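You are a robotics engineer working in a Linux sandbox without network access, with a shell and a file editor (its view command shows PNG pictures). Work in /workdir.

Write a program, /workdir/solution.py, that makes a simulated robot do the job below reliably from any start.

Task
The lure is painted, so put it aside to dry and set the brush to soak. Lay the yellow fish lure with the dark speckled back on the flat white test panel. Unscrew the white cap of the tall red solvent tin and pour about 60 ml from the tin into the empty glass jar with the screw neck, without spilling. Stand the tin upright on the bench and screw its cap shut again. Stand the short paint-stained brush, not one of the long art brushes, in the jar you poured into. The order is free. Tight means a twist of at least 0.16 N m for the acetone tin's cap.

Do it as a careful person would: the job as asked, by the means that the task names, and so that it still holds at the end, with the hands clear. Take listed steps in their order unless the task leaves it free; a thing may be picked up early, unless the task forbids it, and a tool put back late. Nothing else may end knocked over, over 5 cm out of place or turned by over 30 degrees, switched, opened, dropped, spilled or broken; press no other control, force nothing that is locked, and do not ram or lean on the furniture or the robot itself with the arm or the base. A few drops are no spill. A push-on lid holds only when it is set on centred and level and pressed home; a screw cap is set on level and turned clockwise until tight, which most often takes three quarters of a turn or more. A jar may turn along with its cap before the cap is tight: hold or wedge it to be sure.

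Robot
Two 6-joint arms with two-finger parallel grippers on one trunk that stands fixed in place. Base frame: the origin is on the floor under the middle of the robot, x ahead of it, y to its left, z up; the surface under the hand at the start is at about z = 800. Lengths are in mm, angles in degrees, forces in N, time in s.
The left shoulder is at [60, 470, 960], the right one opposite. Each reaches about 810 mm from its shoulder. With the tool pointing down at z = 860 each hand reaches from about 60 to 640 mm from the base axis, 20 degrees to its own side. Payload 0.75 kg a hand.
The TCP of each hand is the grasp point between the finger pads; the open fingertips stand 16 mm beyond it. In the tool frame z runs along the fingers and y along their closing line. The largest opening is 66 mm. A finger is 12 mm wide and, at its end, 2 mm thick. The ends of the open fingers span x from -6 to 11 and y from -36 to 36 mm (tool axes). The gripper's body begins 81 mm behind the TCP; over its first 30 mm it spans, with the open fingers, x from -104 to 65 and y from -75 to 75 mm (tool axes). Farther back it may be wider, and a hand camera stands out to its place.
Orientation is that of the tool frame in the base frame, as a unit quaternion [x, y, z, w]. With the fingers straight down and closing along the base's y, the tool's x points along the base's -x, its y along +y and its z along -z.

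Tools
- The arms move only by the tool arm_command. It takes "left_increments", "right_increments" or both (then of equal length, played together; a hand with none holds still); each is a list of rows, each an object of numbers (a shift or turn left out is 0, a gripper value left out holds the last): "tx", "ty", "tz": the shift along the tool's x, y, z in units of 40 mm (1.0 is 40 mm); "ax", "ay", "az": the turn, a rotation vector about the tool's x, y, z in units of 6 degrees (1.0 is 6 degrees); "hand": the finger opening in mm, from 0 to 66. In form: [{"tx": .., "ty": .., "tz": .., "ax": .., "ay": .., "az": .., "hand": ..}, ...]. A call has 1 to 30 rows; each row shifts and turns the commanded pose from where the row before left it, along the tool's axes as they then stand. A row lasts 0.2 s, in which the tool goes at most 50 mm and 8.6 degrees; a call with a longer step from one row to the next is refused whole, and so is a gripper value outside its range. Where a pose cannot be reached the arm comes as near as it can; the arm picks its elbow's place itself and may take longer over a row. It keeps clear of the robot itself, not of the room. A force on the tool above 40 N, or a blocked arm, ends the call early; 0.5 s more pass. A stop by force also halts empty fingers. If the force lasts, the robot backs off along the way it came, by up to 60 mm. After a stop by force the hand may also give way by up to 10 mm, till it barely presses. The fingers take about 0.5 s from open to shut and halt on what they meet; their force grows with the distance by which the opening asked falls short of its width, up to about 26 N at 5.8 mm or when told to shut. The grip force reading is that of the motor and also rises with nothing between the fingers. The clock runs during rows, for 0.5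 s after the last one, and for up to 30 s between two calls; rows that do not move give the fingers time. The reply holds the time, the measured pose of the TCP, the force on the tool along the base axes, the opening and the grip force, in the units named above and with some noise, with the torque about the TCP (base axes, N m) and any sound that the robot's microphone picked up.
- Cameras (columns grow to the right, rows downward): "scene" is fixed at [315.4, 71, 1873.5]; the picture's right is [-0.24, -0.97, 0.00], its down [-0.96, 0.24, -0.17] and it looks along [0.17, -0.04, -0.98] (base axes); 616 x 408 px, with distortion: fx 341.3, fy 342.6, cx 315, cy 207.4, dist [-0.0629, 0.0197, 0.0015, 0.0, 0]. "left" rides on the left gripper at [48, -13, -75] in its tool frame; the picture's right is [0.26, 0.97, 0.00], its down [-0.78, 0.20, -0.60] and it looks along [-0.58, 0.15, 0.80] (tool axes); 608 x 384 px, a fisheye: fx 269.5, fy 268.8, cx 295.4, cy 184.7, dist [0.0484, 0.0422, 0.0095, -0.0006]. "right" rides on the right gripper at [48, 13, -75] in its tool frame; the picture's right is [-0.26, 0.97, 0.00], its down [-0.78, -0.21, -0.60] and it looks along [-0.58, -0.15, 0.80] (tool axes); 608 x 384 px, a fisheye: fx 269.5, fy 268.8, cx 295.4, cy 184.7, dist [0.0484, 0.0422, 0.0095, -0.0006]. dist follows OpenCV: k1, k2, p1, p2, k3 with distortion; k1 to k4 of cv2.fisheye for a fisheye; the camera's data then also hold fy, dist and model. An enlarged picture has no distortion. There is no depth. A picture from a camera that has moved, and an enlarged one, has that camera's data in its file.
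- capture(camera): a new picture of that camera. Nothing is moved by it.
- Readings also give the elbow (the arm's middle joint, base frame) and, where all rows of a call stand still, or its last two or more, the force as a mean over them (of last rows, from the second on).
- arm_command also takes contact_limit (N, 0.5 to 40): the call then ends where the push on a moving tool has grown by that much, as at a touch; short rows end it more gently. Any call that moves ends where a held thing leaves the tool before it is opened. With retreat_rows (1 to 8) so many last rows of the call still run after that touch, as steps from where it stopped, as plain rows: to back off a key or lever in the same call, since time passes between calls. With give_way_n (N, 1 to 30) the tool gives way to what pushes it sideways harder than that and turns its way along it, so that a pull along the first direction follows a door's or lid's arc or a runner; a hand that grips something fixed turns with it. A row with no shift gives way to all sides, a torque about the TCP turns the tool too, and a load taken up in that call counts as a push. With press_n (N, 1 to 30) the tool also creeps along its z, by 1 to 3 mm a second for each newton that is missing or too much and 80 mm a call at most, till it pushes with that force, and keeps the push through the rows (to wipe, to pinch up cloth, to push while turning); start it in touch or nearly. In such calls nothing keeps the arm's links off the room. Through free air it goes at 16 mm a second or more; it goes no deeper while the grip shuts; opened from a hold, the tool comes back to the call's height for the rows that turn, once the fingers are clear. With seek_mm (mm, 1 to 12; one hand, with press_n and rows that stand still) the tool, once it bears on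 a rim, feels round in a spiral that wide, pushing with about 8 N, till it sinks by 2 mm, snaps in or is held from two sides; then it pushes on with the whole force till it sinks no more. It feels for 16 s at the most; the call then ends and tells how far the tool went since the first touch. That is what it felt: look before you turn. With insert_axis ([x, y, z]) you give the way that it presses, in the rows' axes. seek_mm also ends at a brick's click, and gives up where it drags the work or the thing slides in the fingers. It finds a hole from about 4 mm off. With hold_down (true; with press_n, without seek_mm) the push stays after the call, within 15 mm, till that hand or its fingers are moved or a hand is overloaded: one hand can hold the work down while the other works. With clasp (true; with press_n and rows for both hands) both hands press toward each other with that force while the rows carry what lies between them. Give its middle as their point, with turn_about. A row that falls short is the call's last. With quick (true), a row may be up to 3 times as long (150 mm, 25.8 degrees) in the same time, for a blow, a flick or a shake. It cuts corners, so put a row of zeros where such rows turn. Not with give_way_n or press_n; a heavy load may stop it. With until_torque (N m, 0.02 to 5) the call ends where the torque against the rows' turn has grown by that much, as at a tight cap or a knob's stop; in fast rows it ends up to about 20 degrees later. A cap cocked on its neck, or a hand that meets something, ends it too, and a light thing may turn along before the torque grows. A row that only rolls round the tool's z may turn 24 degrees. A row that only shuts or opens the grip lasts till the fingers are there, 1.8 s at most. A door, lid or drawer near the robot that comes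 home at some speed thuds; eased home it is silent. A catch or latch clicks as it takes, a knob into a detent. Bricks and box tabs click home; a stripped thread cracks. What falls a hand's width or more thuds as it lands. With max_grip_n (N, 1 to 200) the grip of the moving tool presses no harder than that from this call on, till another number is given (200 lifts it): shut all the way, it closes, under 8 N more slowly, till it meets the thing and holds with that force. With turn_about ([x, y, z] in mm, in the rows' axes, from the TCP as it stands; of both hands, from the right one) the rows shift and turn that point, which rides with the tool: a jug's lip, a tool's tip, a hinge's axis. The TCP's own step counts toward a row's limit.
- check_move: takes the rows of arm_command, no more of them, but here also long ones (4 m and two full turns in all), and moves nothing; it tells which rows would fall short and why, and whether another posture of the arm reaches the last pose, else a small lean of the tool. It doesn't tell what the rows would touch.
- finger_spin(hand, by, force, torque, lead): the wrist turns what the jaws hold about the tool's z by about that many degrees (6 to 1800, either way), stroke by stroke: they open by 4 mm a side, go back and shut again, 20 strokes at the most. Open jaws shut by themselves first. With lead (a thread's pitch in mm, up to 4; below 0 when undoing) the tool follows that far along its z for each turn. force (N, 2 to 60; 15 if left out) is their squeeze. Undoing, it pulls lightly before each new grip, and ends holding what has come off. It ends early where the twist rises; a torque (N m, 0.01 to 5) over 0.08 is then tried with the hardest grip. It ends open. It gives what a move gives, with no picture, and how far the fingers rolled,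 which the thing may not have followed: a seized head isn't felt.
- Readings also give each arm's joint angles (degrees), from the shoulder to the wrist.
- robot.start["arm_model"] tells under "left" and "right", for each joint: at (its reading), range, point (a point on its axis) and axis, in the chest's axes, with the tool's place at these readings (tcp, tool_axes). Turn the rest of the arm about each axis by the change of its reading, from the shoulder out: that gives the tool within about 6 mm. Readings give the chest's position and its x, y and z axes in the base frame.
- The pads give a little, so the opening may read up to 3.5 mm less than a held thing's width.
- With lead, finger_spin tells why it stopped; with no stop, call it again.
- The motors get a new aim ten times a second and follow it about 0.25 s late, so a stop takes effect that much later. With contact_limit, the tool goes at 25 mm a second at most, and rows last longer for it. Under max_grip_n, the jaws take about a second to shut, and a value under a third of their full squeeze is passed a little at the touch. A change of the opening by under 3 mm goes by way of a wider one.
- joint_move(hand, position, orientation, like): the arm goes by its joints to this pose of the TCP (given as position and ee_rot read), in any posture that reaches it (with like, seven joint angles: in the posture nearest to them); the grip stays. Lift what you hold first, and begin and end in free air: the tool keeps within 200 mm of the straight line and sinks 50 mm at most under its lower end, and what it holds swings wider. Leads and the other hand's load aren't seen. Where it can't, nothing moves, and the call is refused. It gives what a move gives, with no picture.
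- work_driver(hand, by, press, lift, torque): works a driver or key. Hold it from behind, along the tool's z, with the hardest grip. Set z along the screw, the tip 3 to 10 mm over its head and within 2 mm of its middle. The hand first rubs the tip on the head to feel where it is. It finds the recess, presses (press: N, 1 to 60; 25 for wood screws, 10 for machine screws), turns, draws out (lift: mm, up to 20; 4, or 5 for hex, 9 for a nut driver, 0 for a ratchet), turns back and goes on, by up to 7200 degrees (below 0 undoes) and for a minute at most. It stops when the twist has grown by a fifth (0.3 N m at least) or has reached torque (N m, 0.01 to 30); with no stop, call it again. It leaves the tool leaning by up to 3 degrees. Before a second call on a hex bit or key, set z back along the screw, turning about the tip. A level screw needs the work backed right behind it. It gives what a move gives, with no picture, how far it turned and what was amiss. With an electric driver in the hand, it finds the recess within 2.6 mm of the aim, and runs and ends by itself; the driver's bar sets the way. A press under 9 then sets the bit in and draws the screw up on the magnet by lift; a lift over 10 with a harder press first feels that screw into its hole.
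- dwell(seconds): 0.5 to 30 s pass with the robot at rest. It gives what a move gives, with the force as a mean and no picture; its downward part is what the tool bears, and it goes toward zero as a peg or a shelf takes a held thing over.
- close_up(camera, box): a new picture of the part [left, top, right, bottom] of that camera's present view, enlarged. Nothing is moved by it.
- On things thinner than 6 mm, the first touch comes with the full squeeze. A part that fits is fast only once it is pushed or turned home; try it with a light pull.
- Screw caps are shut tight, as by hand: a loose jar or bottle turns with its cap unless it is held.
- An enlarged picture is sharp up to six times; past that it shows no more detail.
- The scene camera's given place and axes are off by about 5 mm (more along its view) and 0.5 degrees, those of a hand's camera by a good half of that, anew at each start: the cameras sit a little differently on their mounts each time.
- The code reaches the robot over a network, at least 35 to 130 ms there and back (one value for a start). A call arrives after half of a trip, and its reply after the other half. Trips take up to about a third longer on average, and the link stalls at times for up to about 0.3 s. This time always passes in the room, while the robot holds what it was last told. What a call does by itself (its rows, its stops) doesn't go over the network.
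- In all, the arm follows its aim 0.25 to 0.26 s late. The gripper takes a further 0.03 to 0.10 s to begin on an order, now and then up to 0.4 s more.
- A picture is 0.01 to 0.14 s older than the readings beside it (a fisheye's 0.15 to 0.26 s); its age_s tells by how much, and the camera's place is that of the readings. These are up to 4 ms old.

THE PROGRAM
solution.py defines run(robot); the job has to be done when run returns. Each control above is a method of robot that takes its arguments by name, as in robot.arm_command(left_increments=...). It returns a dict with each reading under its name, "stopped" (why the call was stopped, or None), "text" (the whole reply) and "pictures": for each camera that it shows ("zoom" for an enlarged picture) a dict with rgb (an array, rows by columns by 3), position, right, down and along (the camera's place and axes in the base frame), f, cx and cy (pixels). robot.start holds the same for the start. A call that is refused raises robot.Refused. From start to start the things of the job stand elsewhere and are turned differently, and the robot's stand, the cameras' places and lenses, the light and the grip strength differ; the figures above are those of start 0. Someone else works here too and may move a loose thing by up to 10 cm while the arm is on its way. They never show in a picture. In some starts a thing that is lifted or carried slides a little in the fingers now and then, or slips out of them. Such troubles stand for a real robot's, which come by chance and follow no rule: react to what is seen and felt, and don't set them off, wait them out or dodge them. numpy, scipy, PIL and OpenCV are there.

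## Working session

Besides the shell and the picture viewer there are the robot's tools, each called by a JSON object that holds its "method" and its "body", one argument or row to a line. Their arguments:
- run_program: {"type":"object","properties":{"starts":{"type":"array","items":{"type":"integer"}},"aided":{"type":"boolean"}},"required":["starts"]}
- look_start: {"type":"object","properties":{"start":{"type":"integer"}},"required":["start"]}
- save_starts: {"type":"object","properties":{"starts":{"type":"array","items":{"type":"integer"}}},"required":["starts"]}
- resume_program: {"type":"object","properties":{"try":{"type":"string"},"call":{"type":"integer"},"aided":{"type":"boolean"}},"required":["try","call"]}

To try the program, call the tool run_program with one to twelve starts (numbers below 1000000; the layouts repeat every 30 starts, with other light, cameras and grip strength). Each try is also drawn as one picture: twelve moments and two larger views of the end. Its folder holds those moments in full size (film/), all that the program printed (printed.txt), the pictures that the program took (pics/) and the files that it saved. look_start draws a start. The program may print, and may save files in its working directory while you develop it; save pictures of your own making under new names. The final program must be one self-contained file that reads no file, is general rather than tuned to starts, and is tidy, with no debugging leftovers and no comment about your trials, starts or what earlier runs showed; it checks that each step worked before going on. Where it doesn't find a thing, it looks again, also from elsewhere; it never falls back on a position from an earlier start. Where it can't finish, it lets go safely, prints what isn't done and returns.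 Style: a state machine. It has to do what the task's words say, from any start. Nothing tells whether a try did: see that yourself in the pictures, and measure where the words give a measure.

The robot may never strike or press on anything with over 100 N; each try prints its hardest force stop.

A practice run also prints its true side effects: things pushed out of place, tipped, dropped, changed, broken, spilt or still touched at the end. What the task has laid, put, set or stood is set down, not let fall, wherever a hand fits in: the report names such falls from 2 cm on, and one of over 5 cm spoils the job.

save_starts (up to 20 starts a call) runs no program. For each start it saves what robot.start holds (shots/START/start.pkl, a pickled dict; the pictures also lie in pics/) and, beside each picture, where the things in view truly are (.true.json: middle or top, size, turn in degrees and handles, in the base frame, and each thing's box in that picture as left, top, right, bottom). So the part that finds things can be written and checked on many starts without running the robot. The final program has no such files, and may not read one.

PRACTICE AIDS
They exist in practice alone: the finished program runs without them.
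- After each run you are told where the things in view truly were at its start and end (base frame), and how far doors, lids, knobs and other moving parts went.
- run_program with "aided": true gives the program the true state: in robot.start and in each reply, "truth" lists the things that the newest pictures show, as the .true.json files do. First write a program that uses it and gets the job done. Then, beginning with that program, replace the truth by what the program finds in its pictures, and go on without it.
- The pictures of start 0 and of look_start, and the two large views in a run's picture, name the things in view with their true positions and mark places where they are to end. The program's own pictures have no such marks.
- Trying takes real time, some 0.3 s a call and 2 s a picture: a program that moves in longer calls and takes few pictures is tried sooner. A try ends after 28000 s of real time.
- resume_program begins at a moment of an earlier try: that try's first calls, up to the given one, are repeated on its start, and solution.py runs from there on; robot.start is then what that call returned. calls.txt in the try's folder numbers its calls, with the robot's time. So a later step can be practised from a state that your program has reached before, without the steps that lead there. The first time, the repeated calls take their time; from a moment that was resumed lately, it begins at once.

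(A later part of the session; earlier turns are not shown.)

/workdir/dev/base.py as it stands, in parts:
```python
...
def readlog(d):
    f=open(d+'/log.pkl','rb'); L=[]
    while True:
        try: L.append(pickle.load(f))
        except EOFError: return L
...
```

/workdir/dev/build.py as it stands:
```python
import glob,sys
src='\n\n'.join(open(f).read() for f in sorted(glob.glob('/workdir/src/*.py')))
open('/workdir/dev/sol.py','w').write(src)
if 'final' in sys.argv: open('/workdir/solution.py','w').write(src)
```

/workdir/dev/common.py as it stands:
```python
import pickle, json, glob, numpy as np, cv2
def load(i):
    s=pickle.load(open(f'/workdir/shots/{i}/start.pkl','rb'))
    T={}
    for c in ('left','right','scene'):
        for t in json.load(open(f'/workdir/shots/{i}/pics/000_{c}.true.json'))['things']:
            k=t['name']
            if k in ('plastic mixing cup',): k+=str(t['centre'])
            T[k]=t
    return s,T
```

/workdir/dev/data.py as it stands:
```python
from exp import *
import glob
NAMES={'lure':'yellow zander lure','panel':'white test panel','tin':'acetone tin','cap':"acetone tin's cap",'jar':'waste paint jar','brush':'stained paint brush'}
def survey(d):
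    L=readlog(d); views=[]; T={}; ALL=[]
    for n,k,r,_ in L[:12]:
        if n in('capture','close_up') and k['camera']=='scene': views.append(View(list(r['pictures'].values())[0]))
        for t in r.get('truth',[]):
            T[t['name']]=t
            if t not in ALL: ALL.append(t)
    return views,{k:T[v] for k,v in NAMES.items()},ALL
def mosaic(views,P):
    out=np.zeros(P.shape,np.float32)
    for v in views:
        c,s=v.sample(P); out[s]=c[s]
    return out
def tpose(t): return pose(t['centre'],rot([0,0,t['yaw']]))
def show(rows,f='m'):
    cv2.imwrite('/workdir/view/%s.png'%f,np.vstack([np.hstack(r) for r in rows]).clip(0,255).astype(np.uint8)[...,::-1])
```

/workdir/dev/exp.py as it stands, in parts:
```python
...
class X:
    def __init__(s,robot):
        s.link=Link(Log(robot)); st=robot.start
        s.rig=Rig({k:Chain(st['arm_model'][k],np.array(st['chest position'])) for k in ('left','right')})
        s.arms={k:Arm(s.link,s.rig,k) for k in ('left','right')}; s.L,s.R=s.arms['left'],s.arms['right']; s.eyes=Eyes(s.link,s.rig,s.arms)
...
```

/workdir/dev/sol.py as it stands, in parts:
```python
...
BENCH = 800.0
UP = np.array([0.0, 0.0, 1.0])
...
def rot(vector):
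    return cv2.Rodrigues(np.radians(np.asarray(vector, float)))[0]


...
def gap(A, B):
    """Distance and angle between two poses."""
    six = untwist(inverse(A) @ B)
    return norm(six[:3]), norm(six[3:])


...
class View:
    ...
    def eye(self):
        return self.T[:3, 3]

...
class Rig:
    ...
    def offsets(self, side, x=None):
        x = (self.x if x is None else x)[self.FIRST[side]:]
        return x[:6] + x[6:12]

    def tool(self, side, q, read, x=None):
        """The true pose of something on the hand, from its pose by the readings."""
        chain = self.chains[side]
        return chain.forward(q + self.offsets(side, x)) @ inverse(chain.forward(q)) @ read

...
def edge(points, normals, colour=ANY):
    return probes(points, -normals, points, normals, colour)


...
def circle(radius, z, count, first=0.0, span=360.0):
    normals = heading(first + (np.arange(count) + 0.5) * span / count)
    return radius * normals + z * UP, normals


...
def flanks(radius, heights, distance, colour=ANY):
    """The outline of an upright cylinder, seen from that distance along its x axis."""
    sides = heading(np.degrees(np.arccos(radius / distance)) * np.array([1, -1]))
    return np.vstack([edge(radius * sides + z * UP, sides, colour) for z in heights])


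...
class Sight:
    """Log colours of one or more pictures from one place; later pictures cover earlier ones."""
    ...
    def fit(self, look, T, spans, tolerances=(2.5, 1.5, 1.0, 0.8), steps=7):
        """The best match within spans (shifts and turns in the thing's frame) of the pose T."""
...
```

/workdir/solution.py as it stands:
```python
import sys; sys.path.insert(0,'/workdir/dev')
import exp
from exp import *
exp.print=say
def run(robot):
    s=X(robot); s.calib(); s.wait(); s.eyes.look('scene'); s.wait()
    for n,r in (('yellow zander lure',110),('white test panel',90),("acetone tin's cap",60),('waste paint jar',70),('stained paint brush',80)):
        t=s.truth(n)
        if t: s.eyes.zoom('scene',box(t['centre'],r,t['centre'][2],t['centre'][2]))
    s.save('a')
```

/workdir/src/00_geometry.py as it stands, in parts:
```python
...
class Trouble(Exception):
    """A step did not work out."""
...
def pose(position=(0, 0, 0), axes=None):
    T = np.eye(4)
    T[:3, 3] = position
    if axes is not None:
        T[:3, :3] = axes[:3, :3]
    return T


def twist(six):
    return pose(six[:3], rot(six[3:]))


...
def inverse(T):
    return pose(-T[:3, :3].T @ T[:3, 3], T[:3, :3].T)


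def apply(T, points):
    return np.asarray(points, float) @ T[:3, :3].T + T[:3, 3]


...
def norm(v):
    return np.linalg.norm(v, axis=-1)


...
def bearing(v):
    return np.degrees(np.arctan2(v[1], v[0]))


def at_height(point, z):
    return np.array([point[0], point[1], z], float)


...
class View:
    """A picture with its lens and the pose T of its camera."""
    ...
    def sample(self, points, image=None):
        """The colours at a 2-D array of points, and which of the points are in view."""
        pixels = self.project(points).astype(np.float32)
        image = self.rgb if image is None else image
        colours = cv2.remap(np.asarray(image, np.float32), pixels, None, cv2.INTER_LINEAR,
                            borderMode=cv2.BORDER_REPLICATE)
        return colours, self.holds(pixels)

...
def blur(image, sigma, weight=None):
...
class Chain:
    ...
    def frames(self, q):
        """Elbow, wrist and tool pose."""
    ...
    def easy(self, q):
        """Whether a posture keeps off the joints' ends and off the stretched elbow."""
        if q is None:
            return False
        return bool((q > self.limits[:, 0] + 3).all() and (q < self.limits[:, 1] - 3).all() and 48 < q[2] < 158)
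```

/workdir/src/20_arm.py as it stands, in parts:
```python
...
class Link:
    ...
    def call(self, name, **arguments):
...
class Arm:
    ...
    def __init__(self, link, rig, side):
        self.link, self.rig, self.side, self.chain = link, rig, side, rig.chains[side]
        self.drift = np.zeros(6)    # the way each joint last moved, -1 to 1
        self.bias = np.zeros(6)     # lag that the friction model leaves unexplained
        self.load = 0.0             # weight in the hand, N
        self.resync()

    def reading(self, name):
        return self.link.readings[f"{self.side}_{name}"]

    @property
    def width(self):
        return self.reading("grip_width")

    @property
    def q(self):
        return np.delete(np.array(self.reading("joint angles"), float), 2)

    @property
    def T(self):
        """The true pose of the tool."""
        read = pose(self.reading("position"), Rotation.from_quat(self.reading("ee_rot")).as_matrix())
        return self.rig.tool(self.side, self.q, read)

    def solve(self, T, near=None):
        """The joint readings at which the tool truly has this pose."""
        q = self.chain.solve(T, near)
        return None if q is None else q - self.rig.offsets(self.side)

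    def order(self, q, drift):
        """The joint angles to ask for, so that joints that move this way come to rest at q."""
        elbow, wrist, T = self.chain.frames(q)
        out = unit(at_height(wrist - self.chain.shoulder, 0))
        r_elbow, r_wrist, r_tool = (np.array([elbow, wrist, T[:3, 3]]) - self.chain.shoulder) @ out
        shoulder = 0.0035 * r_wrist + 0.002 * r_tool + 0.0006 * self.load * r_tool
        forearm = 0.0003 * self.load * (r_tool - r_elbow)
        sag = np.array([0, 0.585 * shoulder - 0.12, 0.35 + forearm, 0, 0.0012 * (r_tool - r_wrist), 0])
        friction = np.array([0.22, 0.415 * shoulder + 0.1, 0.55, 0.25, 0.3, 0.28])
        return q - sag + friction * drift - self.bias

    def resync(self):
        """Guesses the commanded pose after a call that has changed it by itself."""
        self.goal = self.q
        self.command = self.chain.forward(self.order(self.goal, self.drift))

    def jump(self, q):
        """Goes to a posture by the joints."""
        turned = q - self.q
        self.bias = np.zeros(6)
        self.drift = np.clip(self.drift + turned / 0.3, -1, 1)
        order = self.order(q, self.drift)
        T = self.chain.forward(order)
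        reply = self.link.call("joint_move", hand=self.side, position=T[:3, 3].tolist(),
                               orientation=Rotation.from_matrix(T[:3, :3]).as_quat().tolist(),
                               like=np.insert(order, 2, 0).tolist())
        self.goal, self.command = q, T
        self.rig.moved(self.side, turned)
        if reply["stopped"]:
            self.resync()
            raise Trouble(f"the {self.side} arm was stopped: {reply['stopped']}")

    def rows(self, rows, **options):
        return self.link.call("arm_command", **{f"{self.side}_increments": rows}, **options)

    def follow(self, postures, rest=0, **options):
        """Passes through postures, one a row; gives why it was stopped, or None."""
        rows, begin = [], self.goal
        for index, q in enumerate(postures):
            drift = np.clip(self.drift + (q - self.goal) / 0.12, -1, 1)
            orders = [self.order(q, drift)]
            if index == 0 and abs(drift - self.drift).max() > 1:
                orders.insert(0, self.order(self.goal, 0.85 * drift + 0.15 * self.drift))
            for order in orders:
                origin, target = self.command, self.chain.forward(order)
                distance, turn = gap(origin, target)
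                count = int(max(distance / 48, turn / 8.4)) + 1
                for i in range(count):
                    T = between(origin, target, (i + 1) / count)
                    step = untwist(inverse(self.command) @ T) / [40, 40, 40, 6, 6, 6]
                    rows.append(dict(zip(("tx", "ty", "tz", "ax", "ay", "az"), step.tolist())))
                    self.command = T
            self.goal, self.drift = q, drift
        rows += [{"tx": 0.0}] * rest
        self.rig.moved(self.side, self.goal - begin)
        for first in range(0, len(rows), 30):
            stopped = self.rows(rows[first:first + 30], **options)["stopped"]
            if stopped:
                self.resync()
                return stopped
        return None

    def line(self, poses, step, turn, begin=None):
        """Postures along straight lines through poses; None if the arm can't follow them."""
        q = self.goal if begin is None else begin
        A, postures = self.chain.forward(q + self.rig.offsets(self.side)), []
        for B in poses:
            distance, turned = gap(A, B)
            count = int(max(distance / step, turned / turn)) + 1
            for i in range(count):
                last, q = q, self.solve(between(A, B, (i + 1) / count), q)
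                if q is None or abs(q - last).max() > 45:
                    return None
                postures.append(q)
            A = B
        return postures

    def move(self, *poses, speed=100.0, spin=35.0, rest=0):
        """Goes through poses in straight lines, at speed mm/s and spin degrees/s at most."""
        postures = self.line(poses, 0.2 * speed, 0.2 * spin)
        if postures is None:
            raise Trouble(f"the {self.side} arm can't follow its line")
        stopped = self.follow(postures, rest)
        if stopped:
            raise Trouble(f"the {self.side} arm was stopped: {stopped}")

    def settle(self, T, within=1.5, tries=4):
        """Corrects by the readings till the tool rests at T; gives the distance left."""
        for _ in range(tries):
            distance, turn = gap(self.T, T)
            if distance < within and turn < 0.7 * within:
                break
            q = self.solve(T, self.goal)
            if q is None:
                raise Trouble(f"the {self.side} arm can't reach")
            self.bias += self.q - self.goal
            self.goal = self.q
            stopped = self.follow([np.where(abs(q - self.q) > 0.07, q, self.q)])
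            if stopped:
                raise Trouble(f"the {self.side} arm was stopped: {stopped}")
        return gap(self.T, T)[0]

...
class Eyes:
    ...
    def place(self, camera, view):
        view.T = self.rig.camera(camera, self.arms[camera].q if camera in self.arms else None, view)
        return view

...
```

View /workdir/view/m.png

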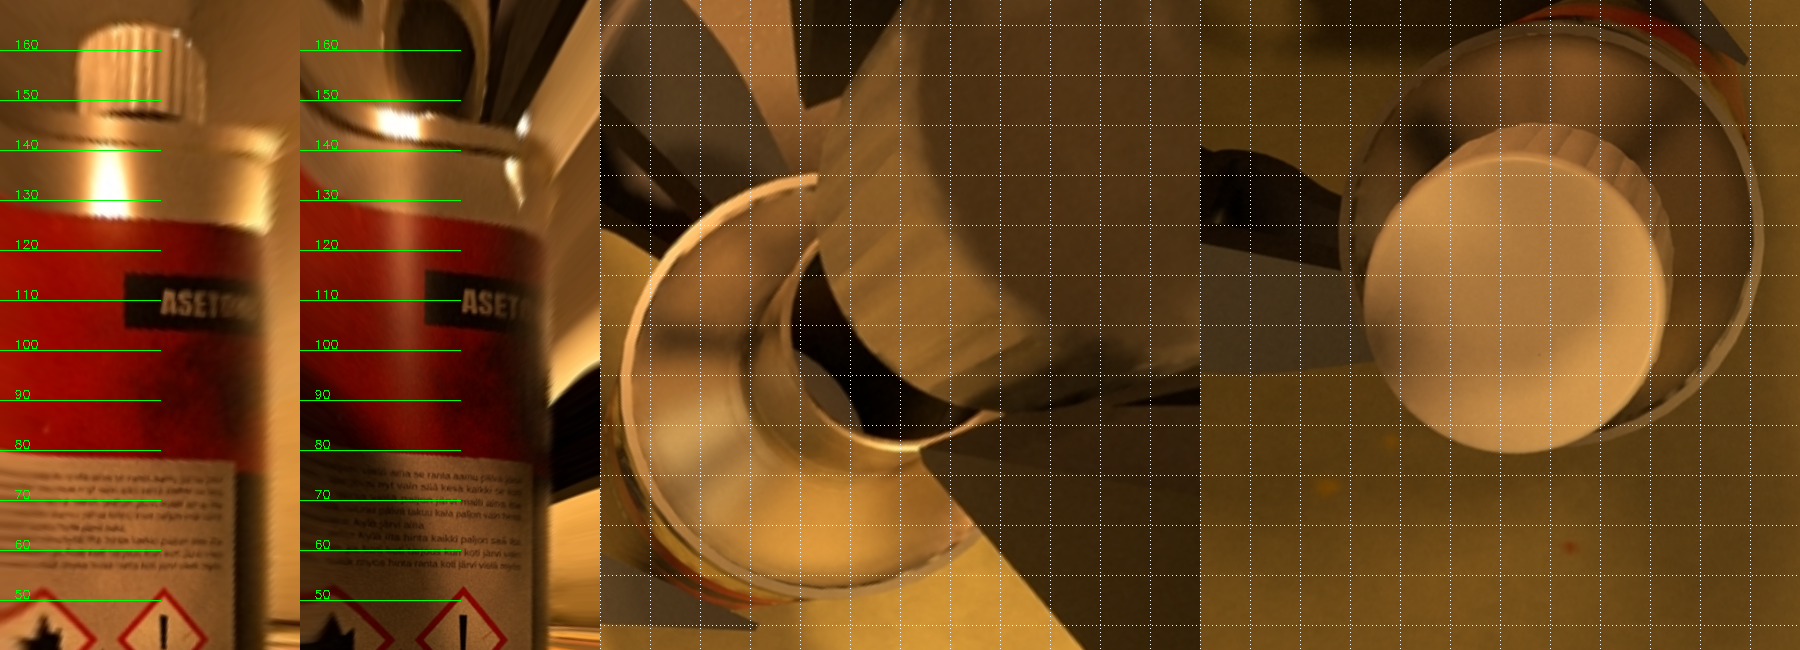

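```bash
cd /workdir && python3 - <<'E'
import sys; sys.path.insert(0,'dev')
from common import *
s,T=load(0); print(s['arm_model']['left']['range'],s['arm_model']['right']['range'])
f='src/20_arm.py'; s=open(f).read()
s=s.replace('''        self.load = 0.0             # weight in the hand, N
        self.resync()
''','''        self.held = None            # the name of the thing in the hand
        self.hold = pose()          # its pose in the tool frame
        self.resync()
''')
s=s.replace('''    @property
    def T(self):
        """The true pose of the tool."""
        read = pose(self.reading("position"), Rotation.from_quat(self.reading("ee_rot")).as_matrix())
        return self.rig.tool(self.side, self.q, read)
''','''    @property
    def read(self):
        return pose(self.reading("position"), Rotation.from_quat(self.reading("ee_rot")).as_matrix())

    @property
    def T(self):
        """The true pose of the tool."""
        return self.rig.tool(self.side, self.q, self.read)

    def forward(self, q):
        return self.chain.forward(q + self.rig.offsets(self.side))

    def facing(self, point):
        return bearing(point - self.chain.shoulder)
''')
s=s.replace('''        shoulder = 0.0035 * r_wrist + 0.002 * r_tool + 0.0006 * self.load * r_tool
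        forearm = 0.0003 * self.load * (r_tool - r_elbow)
''','''        load = 2.0 if self.held == "tin" else 0.0
        shoulder = 0.0035 * r_wrist + 0.002 * r_tool + 0.0006 * load * r_tool
        forearm = 0.0003 * load * (r_tool - r_elbow)
''')
s=s.replace('''        """Guesses the commanded pose after a call that has changed it by itself."""
        self.goal = self.q
        self.command = self.chain.forward(self.order(self.goal, self.drift))
''','''        """After a stop, the robot's commanded pose is near the measured one."""
        self.goal, self.command, self.anchored = self.q, self.read, False
''')
s=s.replace('''        self.goal, self.command = q, T
''','''        self.goal, self.command, self.anchored = q, T, True
''')
s=s.replace('''A, postures = self.chain.forward(q + self.rig.offsets(self.side)), []''','''A, postures = self.forward(q), []''')
s=s.replace('''        if reply["stopped"]:
            self.resync()
            raise Trouble(f"the {self.side} arm was stopped: {reply['stopped']}")

    def rows(self, rows, **options):
        return self.link.call("arm_command", **{f"{self.side}_increments": rows}, **options)

    def follow(self, postures, rest=0, **options):
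        """Passes through postures, one a row; gives why it was stopped, or None."""
''','''        if reply["stopped"]:
            self.resync()
            raise Trouble(f"the {self.side} arm was {reply['stopped']}")

    def rows(self, rows, **options):
        """Plays any number of rows; gives why they were stopped, or None."""
        for first in range(0, len(rows), 30):
            increments = {f"{self.side}_increments": rows[first:first + 30]}
            stopped = self.link.call("arm_command", **increments, **options)["stopped"]
            if stopped:
                self.resync()
                return stopped
        return None

    def follow(self, postures, rest=0):
        """Passes through postures, one a row, and rests for some rows."""
''')
s=s.replace('''        for first in range(0, len(rows), 30):
            stopped = self.rows(rows[first:first + 30], **options)["stopped"]
            if stopped:
                self.resync()
                return stopped
        return None

    def line''','''        stopped = self.rows(rows)
        if stopped:
            raise Trouble(f"the {self.side} arm was {stopped}")

    def roll(self, by, step, lead=0.0, **options):
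        """Turns the tool about its z by step degrees a row, going lead mm along it for each turn."""
        count = int(abs(by) / step) + 1
        self.command = self.command @ twist([0, 0, lead * by / 360, 0, 0, by])
        self.goal = self.solve(self.forward(self.goal) @ twist([0, 0, lead * by / 360, 0, 0, 0]), self.goal)
        self.goal[5] += self.chain.sign * by
        return self.rows([{"az": by / count / 6, "tz": lead * by / 360 / count / 40}] * count, **options)

    def line''')
s=s.replace('''        stopped = self.follow(postures, rest)
        if stopped:
            raise Trouble(f"the {self.side} arm was stopped: {stopped}")
''','''        self.follow(postures, rest)
''')
s=s.replace('''            stopped = self.follow([np.where(abs(q - self.q) > 0.07, q, self.q)])
            if stopped:
                raise Trouble(f"the {self.side} arm was stopped: {stopped}")
''','''            self.follow([np.where(abs(q - self.q) > 0.07, q, self.q)])
''')
open(f,'w').write(s)
E
cat > src/30_space.py <<'E'
# ---------------------------------------------------------------- room to move

POSTS = {   # things on the bench as upright cylinders: x, y, radius, height
    "lure": [[-62, 0, 24, 25], [-25, 2, 25, 25], [10, 2, 24, 25], [45, 0, 18, 22], [72, 0, 16, 20]],
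    "panel": [[x, y, 26, 4] for x in (-30, 30) for y in (-18, 18)],
    "brush": [[x, 0, 12, 7] for x in range(-48, 49, 24)],
    "tin": [[0, 0, 26, 148], [0, 0, 16, 175]],
    "jar": [[0, 0, 36, 82], [0, 0, 31, 100]],
    "cup": [[0, 0, 23, 42]],
}
BALLS = {   # things in a hand as balls: x, y, z, radius
    "lure": [[-76, -2, 10, 12], [-50, 0, 10, 17], [-15, 2, 10, 21], [20, 0, 10, 17], [50, 0, 10, 12], [78, 0, 10, 10]],
    "brush": [[x, 0, 3, 6] for x in range(-54, 55, 18)],
    "tin": [[0, 0, z, 28] for z in (16, 45, 75, 100, 128)] + [[0, 0, 160, 17]],
    "cap": [[0, 0, -10, 18]],
}
FINGER = np.array([[2, 2, 11, 5], [2, 4, -3, 8], [1, 8, -22, 12], [0, 12, -45, 18], [0, 12, -68, 24]])
GRIPPER = [[0, y, -100, 30] for y in (-52, -18, 18, 52)] + [[-86, 0, -118, 36], [0, 0, -145, 38]]


def placed(T, balls):
    balls = np.array(balls, float)
    return np.column_stack([apply(T, balls[:, :3]), balls[:, 3]])


def apart(balls, others):
    return (norm(balls[:, None, :3] - others[:, :3]) - balls[:, 3:] - others[:, 3]).min()


def cheapest(options, what):
    """Of pairs of a cost and a choice, the best choice."""
    cost, choice = min(options, key=lambda option: option[0], default=(np.inf, None))
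    if cost == np.inf:
        raise Trouble(f"there is no way to {what}")
    return choice


class Space:
    """Knows where things stand, and finds ways past them."""

    def __init__(self, arms):
        self.arms, self.things = arms, {}

    def clearance(self, balls, ignore=()):
        least = np.inf
        for name, T in self.things.items():
            if name not in ignore:
                posts = np.array(POSTS[name.split()[0]], float)
                side = norm(balls[:, None, :2] - posts[:, :2] @ T[:2, :2].T - T[:2, 3]) - posts[:, 2]
                over = balls[:, 2:3] - BENCH - posts[:, 3]
                distance = np.where((side > 0) & (over > 0), np.hypot(side, over), np.maximum(side, over))
                least = min(least, (distance - balls[:, 3:]).min())
        return least

    @staticmethod
    def body(arm, q, opening=None, load=None):
        """Balls round the hand and forearm, and balls round the fingers and their load."""
        elbow, wrist, T = arm.chain.frames(q + arm.rig.offsets(arm.side))
        forearm = np.column_stack([np.linspace(wrist, elbow, 6), np.full(6, 42)])
        hand = placed(T, GRIPPER + [[50, 13 * arm.chain.sign, -85, 21]])
        finger = FINGER + [0, (arm.width if opening is None else opening) / 2, 0, 0]
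        ends = [placed(T, finger), placed(T, finger * [1, -1, 1, 1])]
        name, hold = load or (arm.held, arm.hold)
        if name:
            ends.append(placed(T @ hold, BALLS[name]))
        return np.vstack([hand, forearm]), np.vstack(ends)

    def room(self, arm, q, ignore=(), opening=None, load=None):
        """The least distance to the things, and that of the hand's body to the bench."""
        hand, ends = self.body(arm, q, opening, load)
        return min(self.clearance(hand), self.clearance(ends, ignore), (hand[:, 2] - hand[:, 3]).min() - BENCH)

    def strain(self, arm, poses, **hand):
        """How awkward or tight these poses are; infinite if one of them can't be taken."""
        q, worst = None, 0.0
        for T in poses:
            last, q = q, arm.solve(T, q)
            if not arm.chain.easy(q) or (last is not None and abs(q - last).max() > 120):
                return np.inf
            room = self.room(arm, q, **hand)
            if room < 5:
                return np.inf
            lacks = np.maximum([25 - room, 25 - abs(q[4]), 0.7 * (65 - q[2]), q[2] - 148, 0.2 * (abs(q[5]) - 150)], 0)
            worst = max(worst, (lacks ** 2).sum() / 10)
        return worst

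    def margins(self, arm, postures):
        """The room along a way, with the bench and the other arm."""
        other = next(a for a in self.arms.values() if a is not arm)
        obstacle = np.vstack(self.body(other, other.q))
        rooms = []
        for q in postures:
            balls = np.vstack(self.body(arm, q))
            rooms.append(min(self.clearance(balls), apart(balls, obstacle), (balls[:, 2] - balls[:, 3]).min() - BENCH))
        return np.array(rooms)

    def go(self, arm, q):
        """Takes the arm to a posture by its joints, over what is in the way."""
        def way(first, second):
            stops = [arm.goal, arm.goal - [0, first, 0, 0, 0, 0], q - [0, second, 0, 0, 0, 0], q]
            postures = []
            for a, b in zip(stops, stops[1:]):
                fine = [arm.forward(c) for c in np.linspace(a, b, 9)]
                distance, turn = 8 * np.max([gap(A, B) for A, B in zip(fine, fine[1:])], 0)
                count = np.ceil(max(distance / (30 if arm.held else 44), turn / 8, abs(b - a).max() / 12))
                postures += list(np.linspace(a, b, int(count) + 1)[1:])
            return postures or [q]

        needed = min(30, self.margins(arm, [arm.goal, q]).min() - 3)
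        for lifts in [(0, 0), (8, 0), (0, 8), (8, 8), (18, 8), (8, 18), (18, 18), (30, 18), (18, 30), (40, 40)]:
            postures = way(*lifts)
            if self.margins(arm, postures).min() >= needed:
                arm.bias = np.zeros(6)
                arm.follow(postures, rest=1)
                if not arm.anchored or abs(arm.q - q).max() > 6:
                    arm.jump(q)
                    arm.follow([], rest=1)
                return
        raise Trouble(f"the {arm.side} arm finds no way")

    def carry(self, arm, T, low):
        """Takes the load to the tool pose T without tipping it, at the tool height low or above."""
        for lift in (0, 45, 105):
            poses = [pose(at_height(end[:3, 3], max(low + lift, end[2, 3])), end) for end in (arm.T, T)]
            postures = arm.line(poses + [T], 20, 6)
            if postures and min(self.room(arm, q) for q in postures) >= min(12, self.room(arm, arm.q) - 3,
                                                                            self.room(arm, postures[-1]) - 3):
                arm.bias = np.zeros(6)
                arm.follow(postures, rest=1)
                return
        raise Trouble(f"the {arm.side} arm finds no way for its load")
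E
cat > dev/lev1.py <<'E'
from data import *
s=pickle.load(open('/workdir/runs/010_start17/d.pkl','rb'))
L=readlog('/workdir/runs/010_start17'); V=[]
for i,(n,k,r,_) in enumerate(L):
    if 't' in r: s.link.readings=r
    if n=='close_up' and k['camera']=='left': V.append(s.eyes.place('left',View(r['pictures']['zoom'])))
g=Gauge(Sight(V[2]),at_height(s.jar,800)); print(g.match, g.T[:3,3])
ims=[]
for v in V[-6:-1]:
    print(g.read(Sight(v)), g.dbg[0].round(2)[::4].tolist()); ims.append(128+g.dbg[1]*400)
show([ims])
E
cat > src/16_gauge.py <<'E'
class Gauge:
    """Reads the depth of the clear liquid from the side, against a picture taken before the pour."""

    FLOOR, BORE, CELL = 3.5, 33.5, 0.25
    ML_PER_MM = np.pi * BORE ** 2 / 1000

    def __init__(self, sight, foot):
        toward = sight.eye - foot
        look = np.vstack([flanks(36, range(8, 70, 5), norm(toward[:2])),
                          edge(circle(self.BORE, self.FLOOR, 12, 120, 120)[0], UP),
                          edge(circle(35, 0.5, 12, -50, 100)[0], UP)])
        self.match = sight.fit(look, pose(foot, rot([0, 0, bearing(toward)])), [0, 9, 5, 0, 0, 0],
                               (1.0, 0.7, 0.5), 19)
        self.T = self.match.T
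        self.eye = apply(inverse(self.T), sight.eye)
        y, z = np.meshgrid(np.arange(-48, 48, self.CELL), np.arange(72, -20, -self.CELL))
        self.plane = apply(self.T, np.stack([0 * y, y, z], -1))
        self.before = sight.sample(self.plane)[0]

    def along(self, image, arc, heights):
        """The image's values along an arc round the jar's axis, for each height."""
        d = arc + heights[:, None, None] * UP - self.eye
        points = self.eye - d * (self.eye[0] / d[..., :1])
        pixels = np.stack([points[..., 1] + 48, 72 - points[..., 2]], -1) / self.CELL
        return cv2.remap(image, pixels.astype(np.float32), None, cv2.INTER_LINEAR)

    def read(self, sight):
        """The ml in the jar, 0 if no new surface shows, and how like the first picture this one is."""
        now = sight.sample(self.plane)[0]
        details = [blur(image, 1) - blur(image, 5) for image in (now, self.before)]
        _, likeness, _, at = cv2.minMaxLoc(cv2.matchTemplate(details[0], details[1][16:-16, 16:-16], cv2.TM_CCORR_NORMED))
        now = np.roll(now, (16 - at[1], 16 - at[0]), (0, 1))
        new, old = (np.tanh(norm(np.gradient(blur(image, 1.5), axis=0)) / 0.04) for image in (now, self.before))
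        heights = np.arange(self.FLOOR, 55, self.CELL)
        fresh = blur(new - old, 1.5)
        far, near = (self.along(fresh, circle(self.BORE, 0, 40, first, 120)[0], heights).mean(1) for first in (120, -60))
        scores = np.minimum(far, near) + 0.5 * (far + near)
        self.dbg = scores, now - self.before
        return (self.ML_PER_MM * (heights[scores.argmax()] - self.FLOOR) if scores.max() > 0.25 else 0.0), likeness
E
python3 dev/build.py; cd dev; python3 lev1.py
```

```text
[[-175.0, 175.0], [-104.0, 70.0], [0.0, 0.0], [2.0, 178.0], [-175.0, 175.0], [-105.0, 126.0], [-175.0, 175.0]] [[-175.0, 175.0], [-104.0, 70.0], [0.0, 0.0], [2.0, 178.0], [-175.0, 175.0], [-105.0, 126.0], [-175.0, 175.0]]
Match(T=array([[  -0.1,   -1. ,    0. ,  427.2],
       [   1. ,   -0.1,    0. , -131.9],
       [   0. ,    0. ,    1. ,  799.9],
       [   0. ,    0. ,    0. ,    1. ]]), whole=np.float64(0.5597634280430523), part=np.float64(0.9321342701460132)) [ 427.2 -131.9  799.9]
(0.0, 0.9585389494895935) [-0.009999999776482582, 0.03999999910593033, -0.019999999552965164, -0.10999999940395355, -0.07000000029802322, -0.03999999910593033, -0.07000000029802322, -0.029999999329447746, -0.029999999329447746, 0.019999999552965164, -0.019999999552965164, -0.05000000074505806, -0.009999999776482582, -0.03999999910593033, 0.009999999776482582, 0.0, -0.03999999910593033, -0.07999999821186066, -0.09000000357627869, -0.03999999910593033, -0.009999999776482582, 0.0, 0.009999999776482582, -0.0, -0.029999999329447746, 0.009999999776482582, -0.0, -0.029999999329447746, -0.05999999865889549, -0.05000000074505806, -0.019999999552965164, -0.029999999329447746, -0.029999999329447746, -0.03999999910593033, -0.029999999329447746, -0.019999999552965164, -0.009999999776482582, 0.0, 0.029999999329447746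, -0.03999999910593033, -0.029999999329447746, -0.05000000074505806, -0.019999999552965164, -0.03999999910593033, -0.009999999776482582, -0.029999999329447746, -0.03999999910593033, -0.029999999329447746, -0.05999999865889549, -0.09000000357627869, -0.019999999552965164, -0.009999999776482582]
(0.0, 0.9418986439704895) [-0.029999999329447746, 0.019999999552965164, -0.029999999329447746, -0.14000000059604645, -0.09000000357627869, -0.019999999552965164, -0.10000000149011612, -0.03999999910593033, -0.029999999329447746, 0.029999999329447746, 0.009999999776482582, 0.0, -0.009999999776482582, -0.009999999776482582, 0.019999999552965164, -0.019999999552965164, -0.05000000074505806, -0.09000000357627869, -0.14000000059604645, -0.03999999910593033, 0.009999999776482582, 0.009999999776482582, -0.0, -0.009999999776482582, -0.009999999776482582, 0.009999999776482582, -0.03999999910593033, -0.029999999329447746, -0.03999999910593033, -0.03999999910593033, -0.009999999776482582, -0.03999999910593033, -0.03999999910593033, -0.019999999552965164, -0.0, -0.029999999329447746, -0.019999999552965164, 0.0, 0.03999999910593033, -0.05000000074505806, 0.0, -0.03999999910593033, -0.0, -0.009999999776482582, -0.009999999776482582, -0.05000000074505806, -0.07000000029802322, -0.029999999329447746, -0.05000000074505806, -0.07000000029802322, -0.019999999552965164, -0.009999999776482582]
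(0.0, 0.8993545174598694) [-0.029999999329447746, 0.03999999910593033, 0.05000000074505806, -0.15000000596046448, -0.05000000074505806, 0.029999999329447746, 0.019999999552965164, 0.07999999821186066, 0.05999999865889549, 0.07999999821186066, 0.09000000357627869, 0.07000000029802322, 0.009999999776482582, -0.009999999776482582, 0.05000000074505806, -0.009999999776482582, -0.009999999776482582, -0.07000000029802322, -0.11999999731779099, -0.03999999910593033, -0.009999999776482582, 0.029999999329447746, 0.009999999776482582, -0.019999999552965164, -0.03999999910593033, -0.0, -0.029999999329447746, -0.029999999329447746, -0.05999999865889549, -0.07000000029802322, -0.029999999329447746, -0.05000000074505806, -0.03999999910593033, 0.0, 0.009999999776482582, -0.009999999776482582, -0.009999999776482582, -0.0, 0.019999999552965164, -0.0, 0.03999999910593033, -0.0, -0.0, -0.009999999776482582, -0.009999999776482582, -0.03999999910593033, -0.09000000357627869, -0.07000000029802322, -0.07000000029802322, -0.07000000029802322, -0.019999999552965164, -0.009999999776482582]
(np.float64(36.13793664378424), 0.7123522758483887) [-0.6299999952316284, -0.14000000059604645, -0.4399999976158142, -0.11999999731779099, 0.10000000149011612, 0.20999999344348907, 0.23999999463558197, 0.25, 0.10999999940395355, 0.07000000029802322, 0.36000001430511475, 0.05999999865889549, -0.11999999731779099, -0.14000000059604645, -0.07999999821186066, 0.05000000074505806, 0.03999999910593033, 0.05999999865889549, 0.12999999523162842, 0.1899999976158142, 0.11999999731779099, 0.10000000149011612, 0.029999999329447746, -0.0, 0.05000000074505806, 0.05999999865889549, 0.009999999776482582, 0.05000000074505806, 0.0, -0.03999999910593033, 0.009999999776482582, -0.009999999776482582, 0.009999999776482582, -0.0, -0.009999999776482582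, -0.03999999910593033, -0.0, 0.009999999776482582, 0.05000000074505806, -0.03999999910593033, 0.009999999776482582, 0.019999999552965164, 0.019999999552965164, -0.009999999776482582, -0.019999999552965164, -0.05000000074505806, -0.07999999821186066, -0.07999999821186066, -0.07999999821186066, -0.07999999821186066, -0.029999999329447746, -0.0]
(np.float64(74.92011255418684), 0.6423159241676331) [-0.7200000286102295, -0.4699999988079071, -0.7200000286102295, -0.550000011920929, -0.12999999523162842, 0.09000000357627869, 0.09000000357627869, 0.09000000357627869, 0.09000000357627869, 0.23999999463558197, 0.25999999046325684, 0.3100000023841858, 0.38999998569488525, 0.14000000059604645, -0.10999999940395355, -0.36000001430511475, -0.2199999988079071, -0.029999999329447746, 0.12999999523162842, 0.18000000715255737, 0.33000001311302185, 0.9100000262260437, 0.5400000214576721, 0.3700000047683716, 0.2199999988079071, 0.18000000715255737, 0.1599999964237213, 0.25, 0.18000000715255737, 0.20999999344348907, 0.18000000715255737, 0.09000000357627869, 0.07999999821186066, 0.10000000149011612, 0.09000000357627869, -0.009999999776482582, 0.009999999776482582, 0.03999999910593033, 0.03999999910593033, -0.05000000074505806, -0.019999999552965164, -0.019999999552965164, 0.019999999552965164, -0.009999999776482582, 0.03999999910593033, -0.029999999329447746, -0.07999999821186066, -0.11999999731779099, -0.10000000149011612, -0.03999999910593033, 0.0, 0.029999999329447746]
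```

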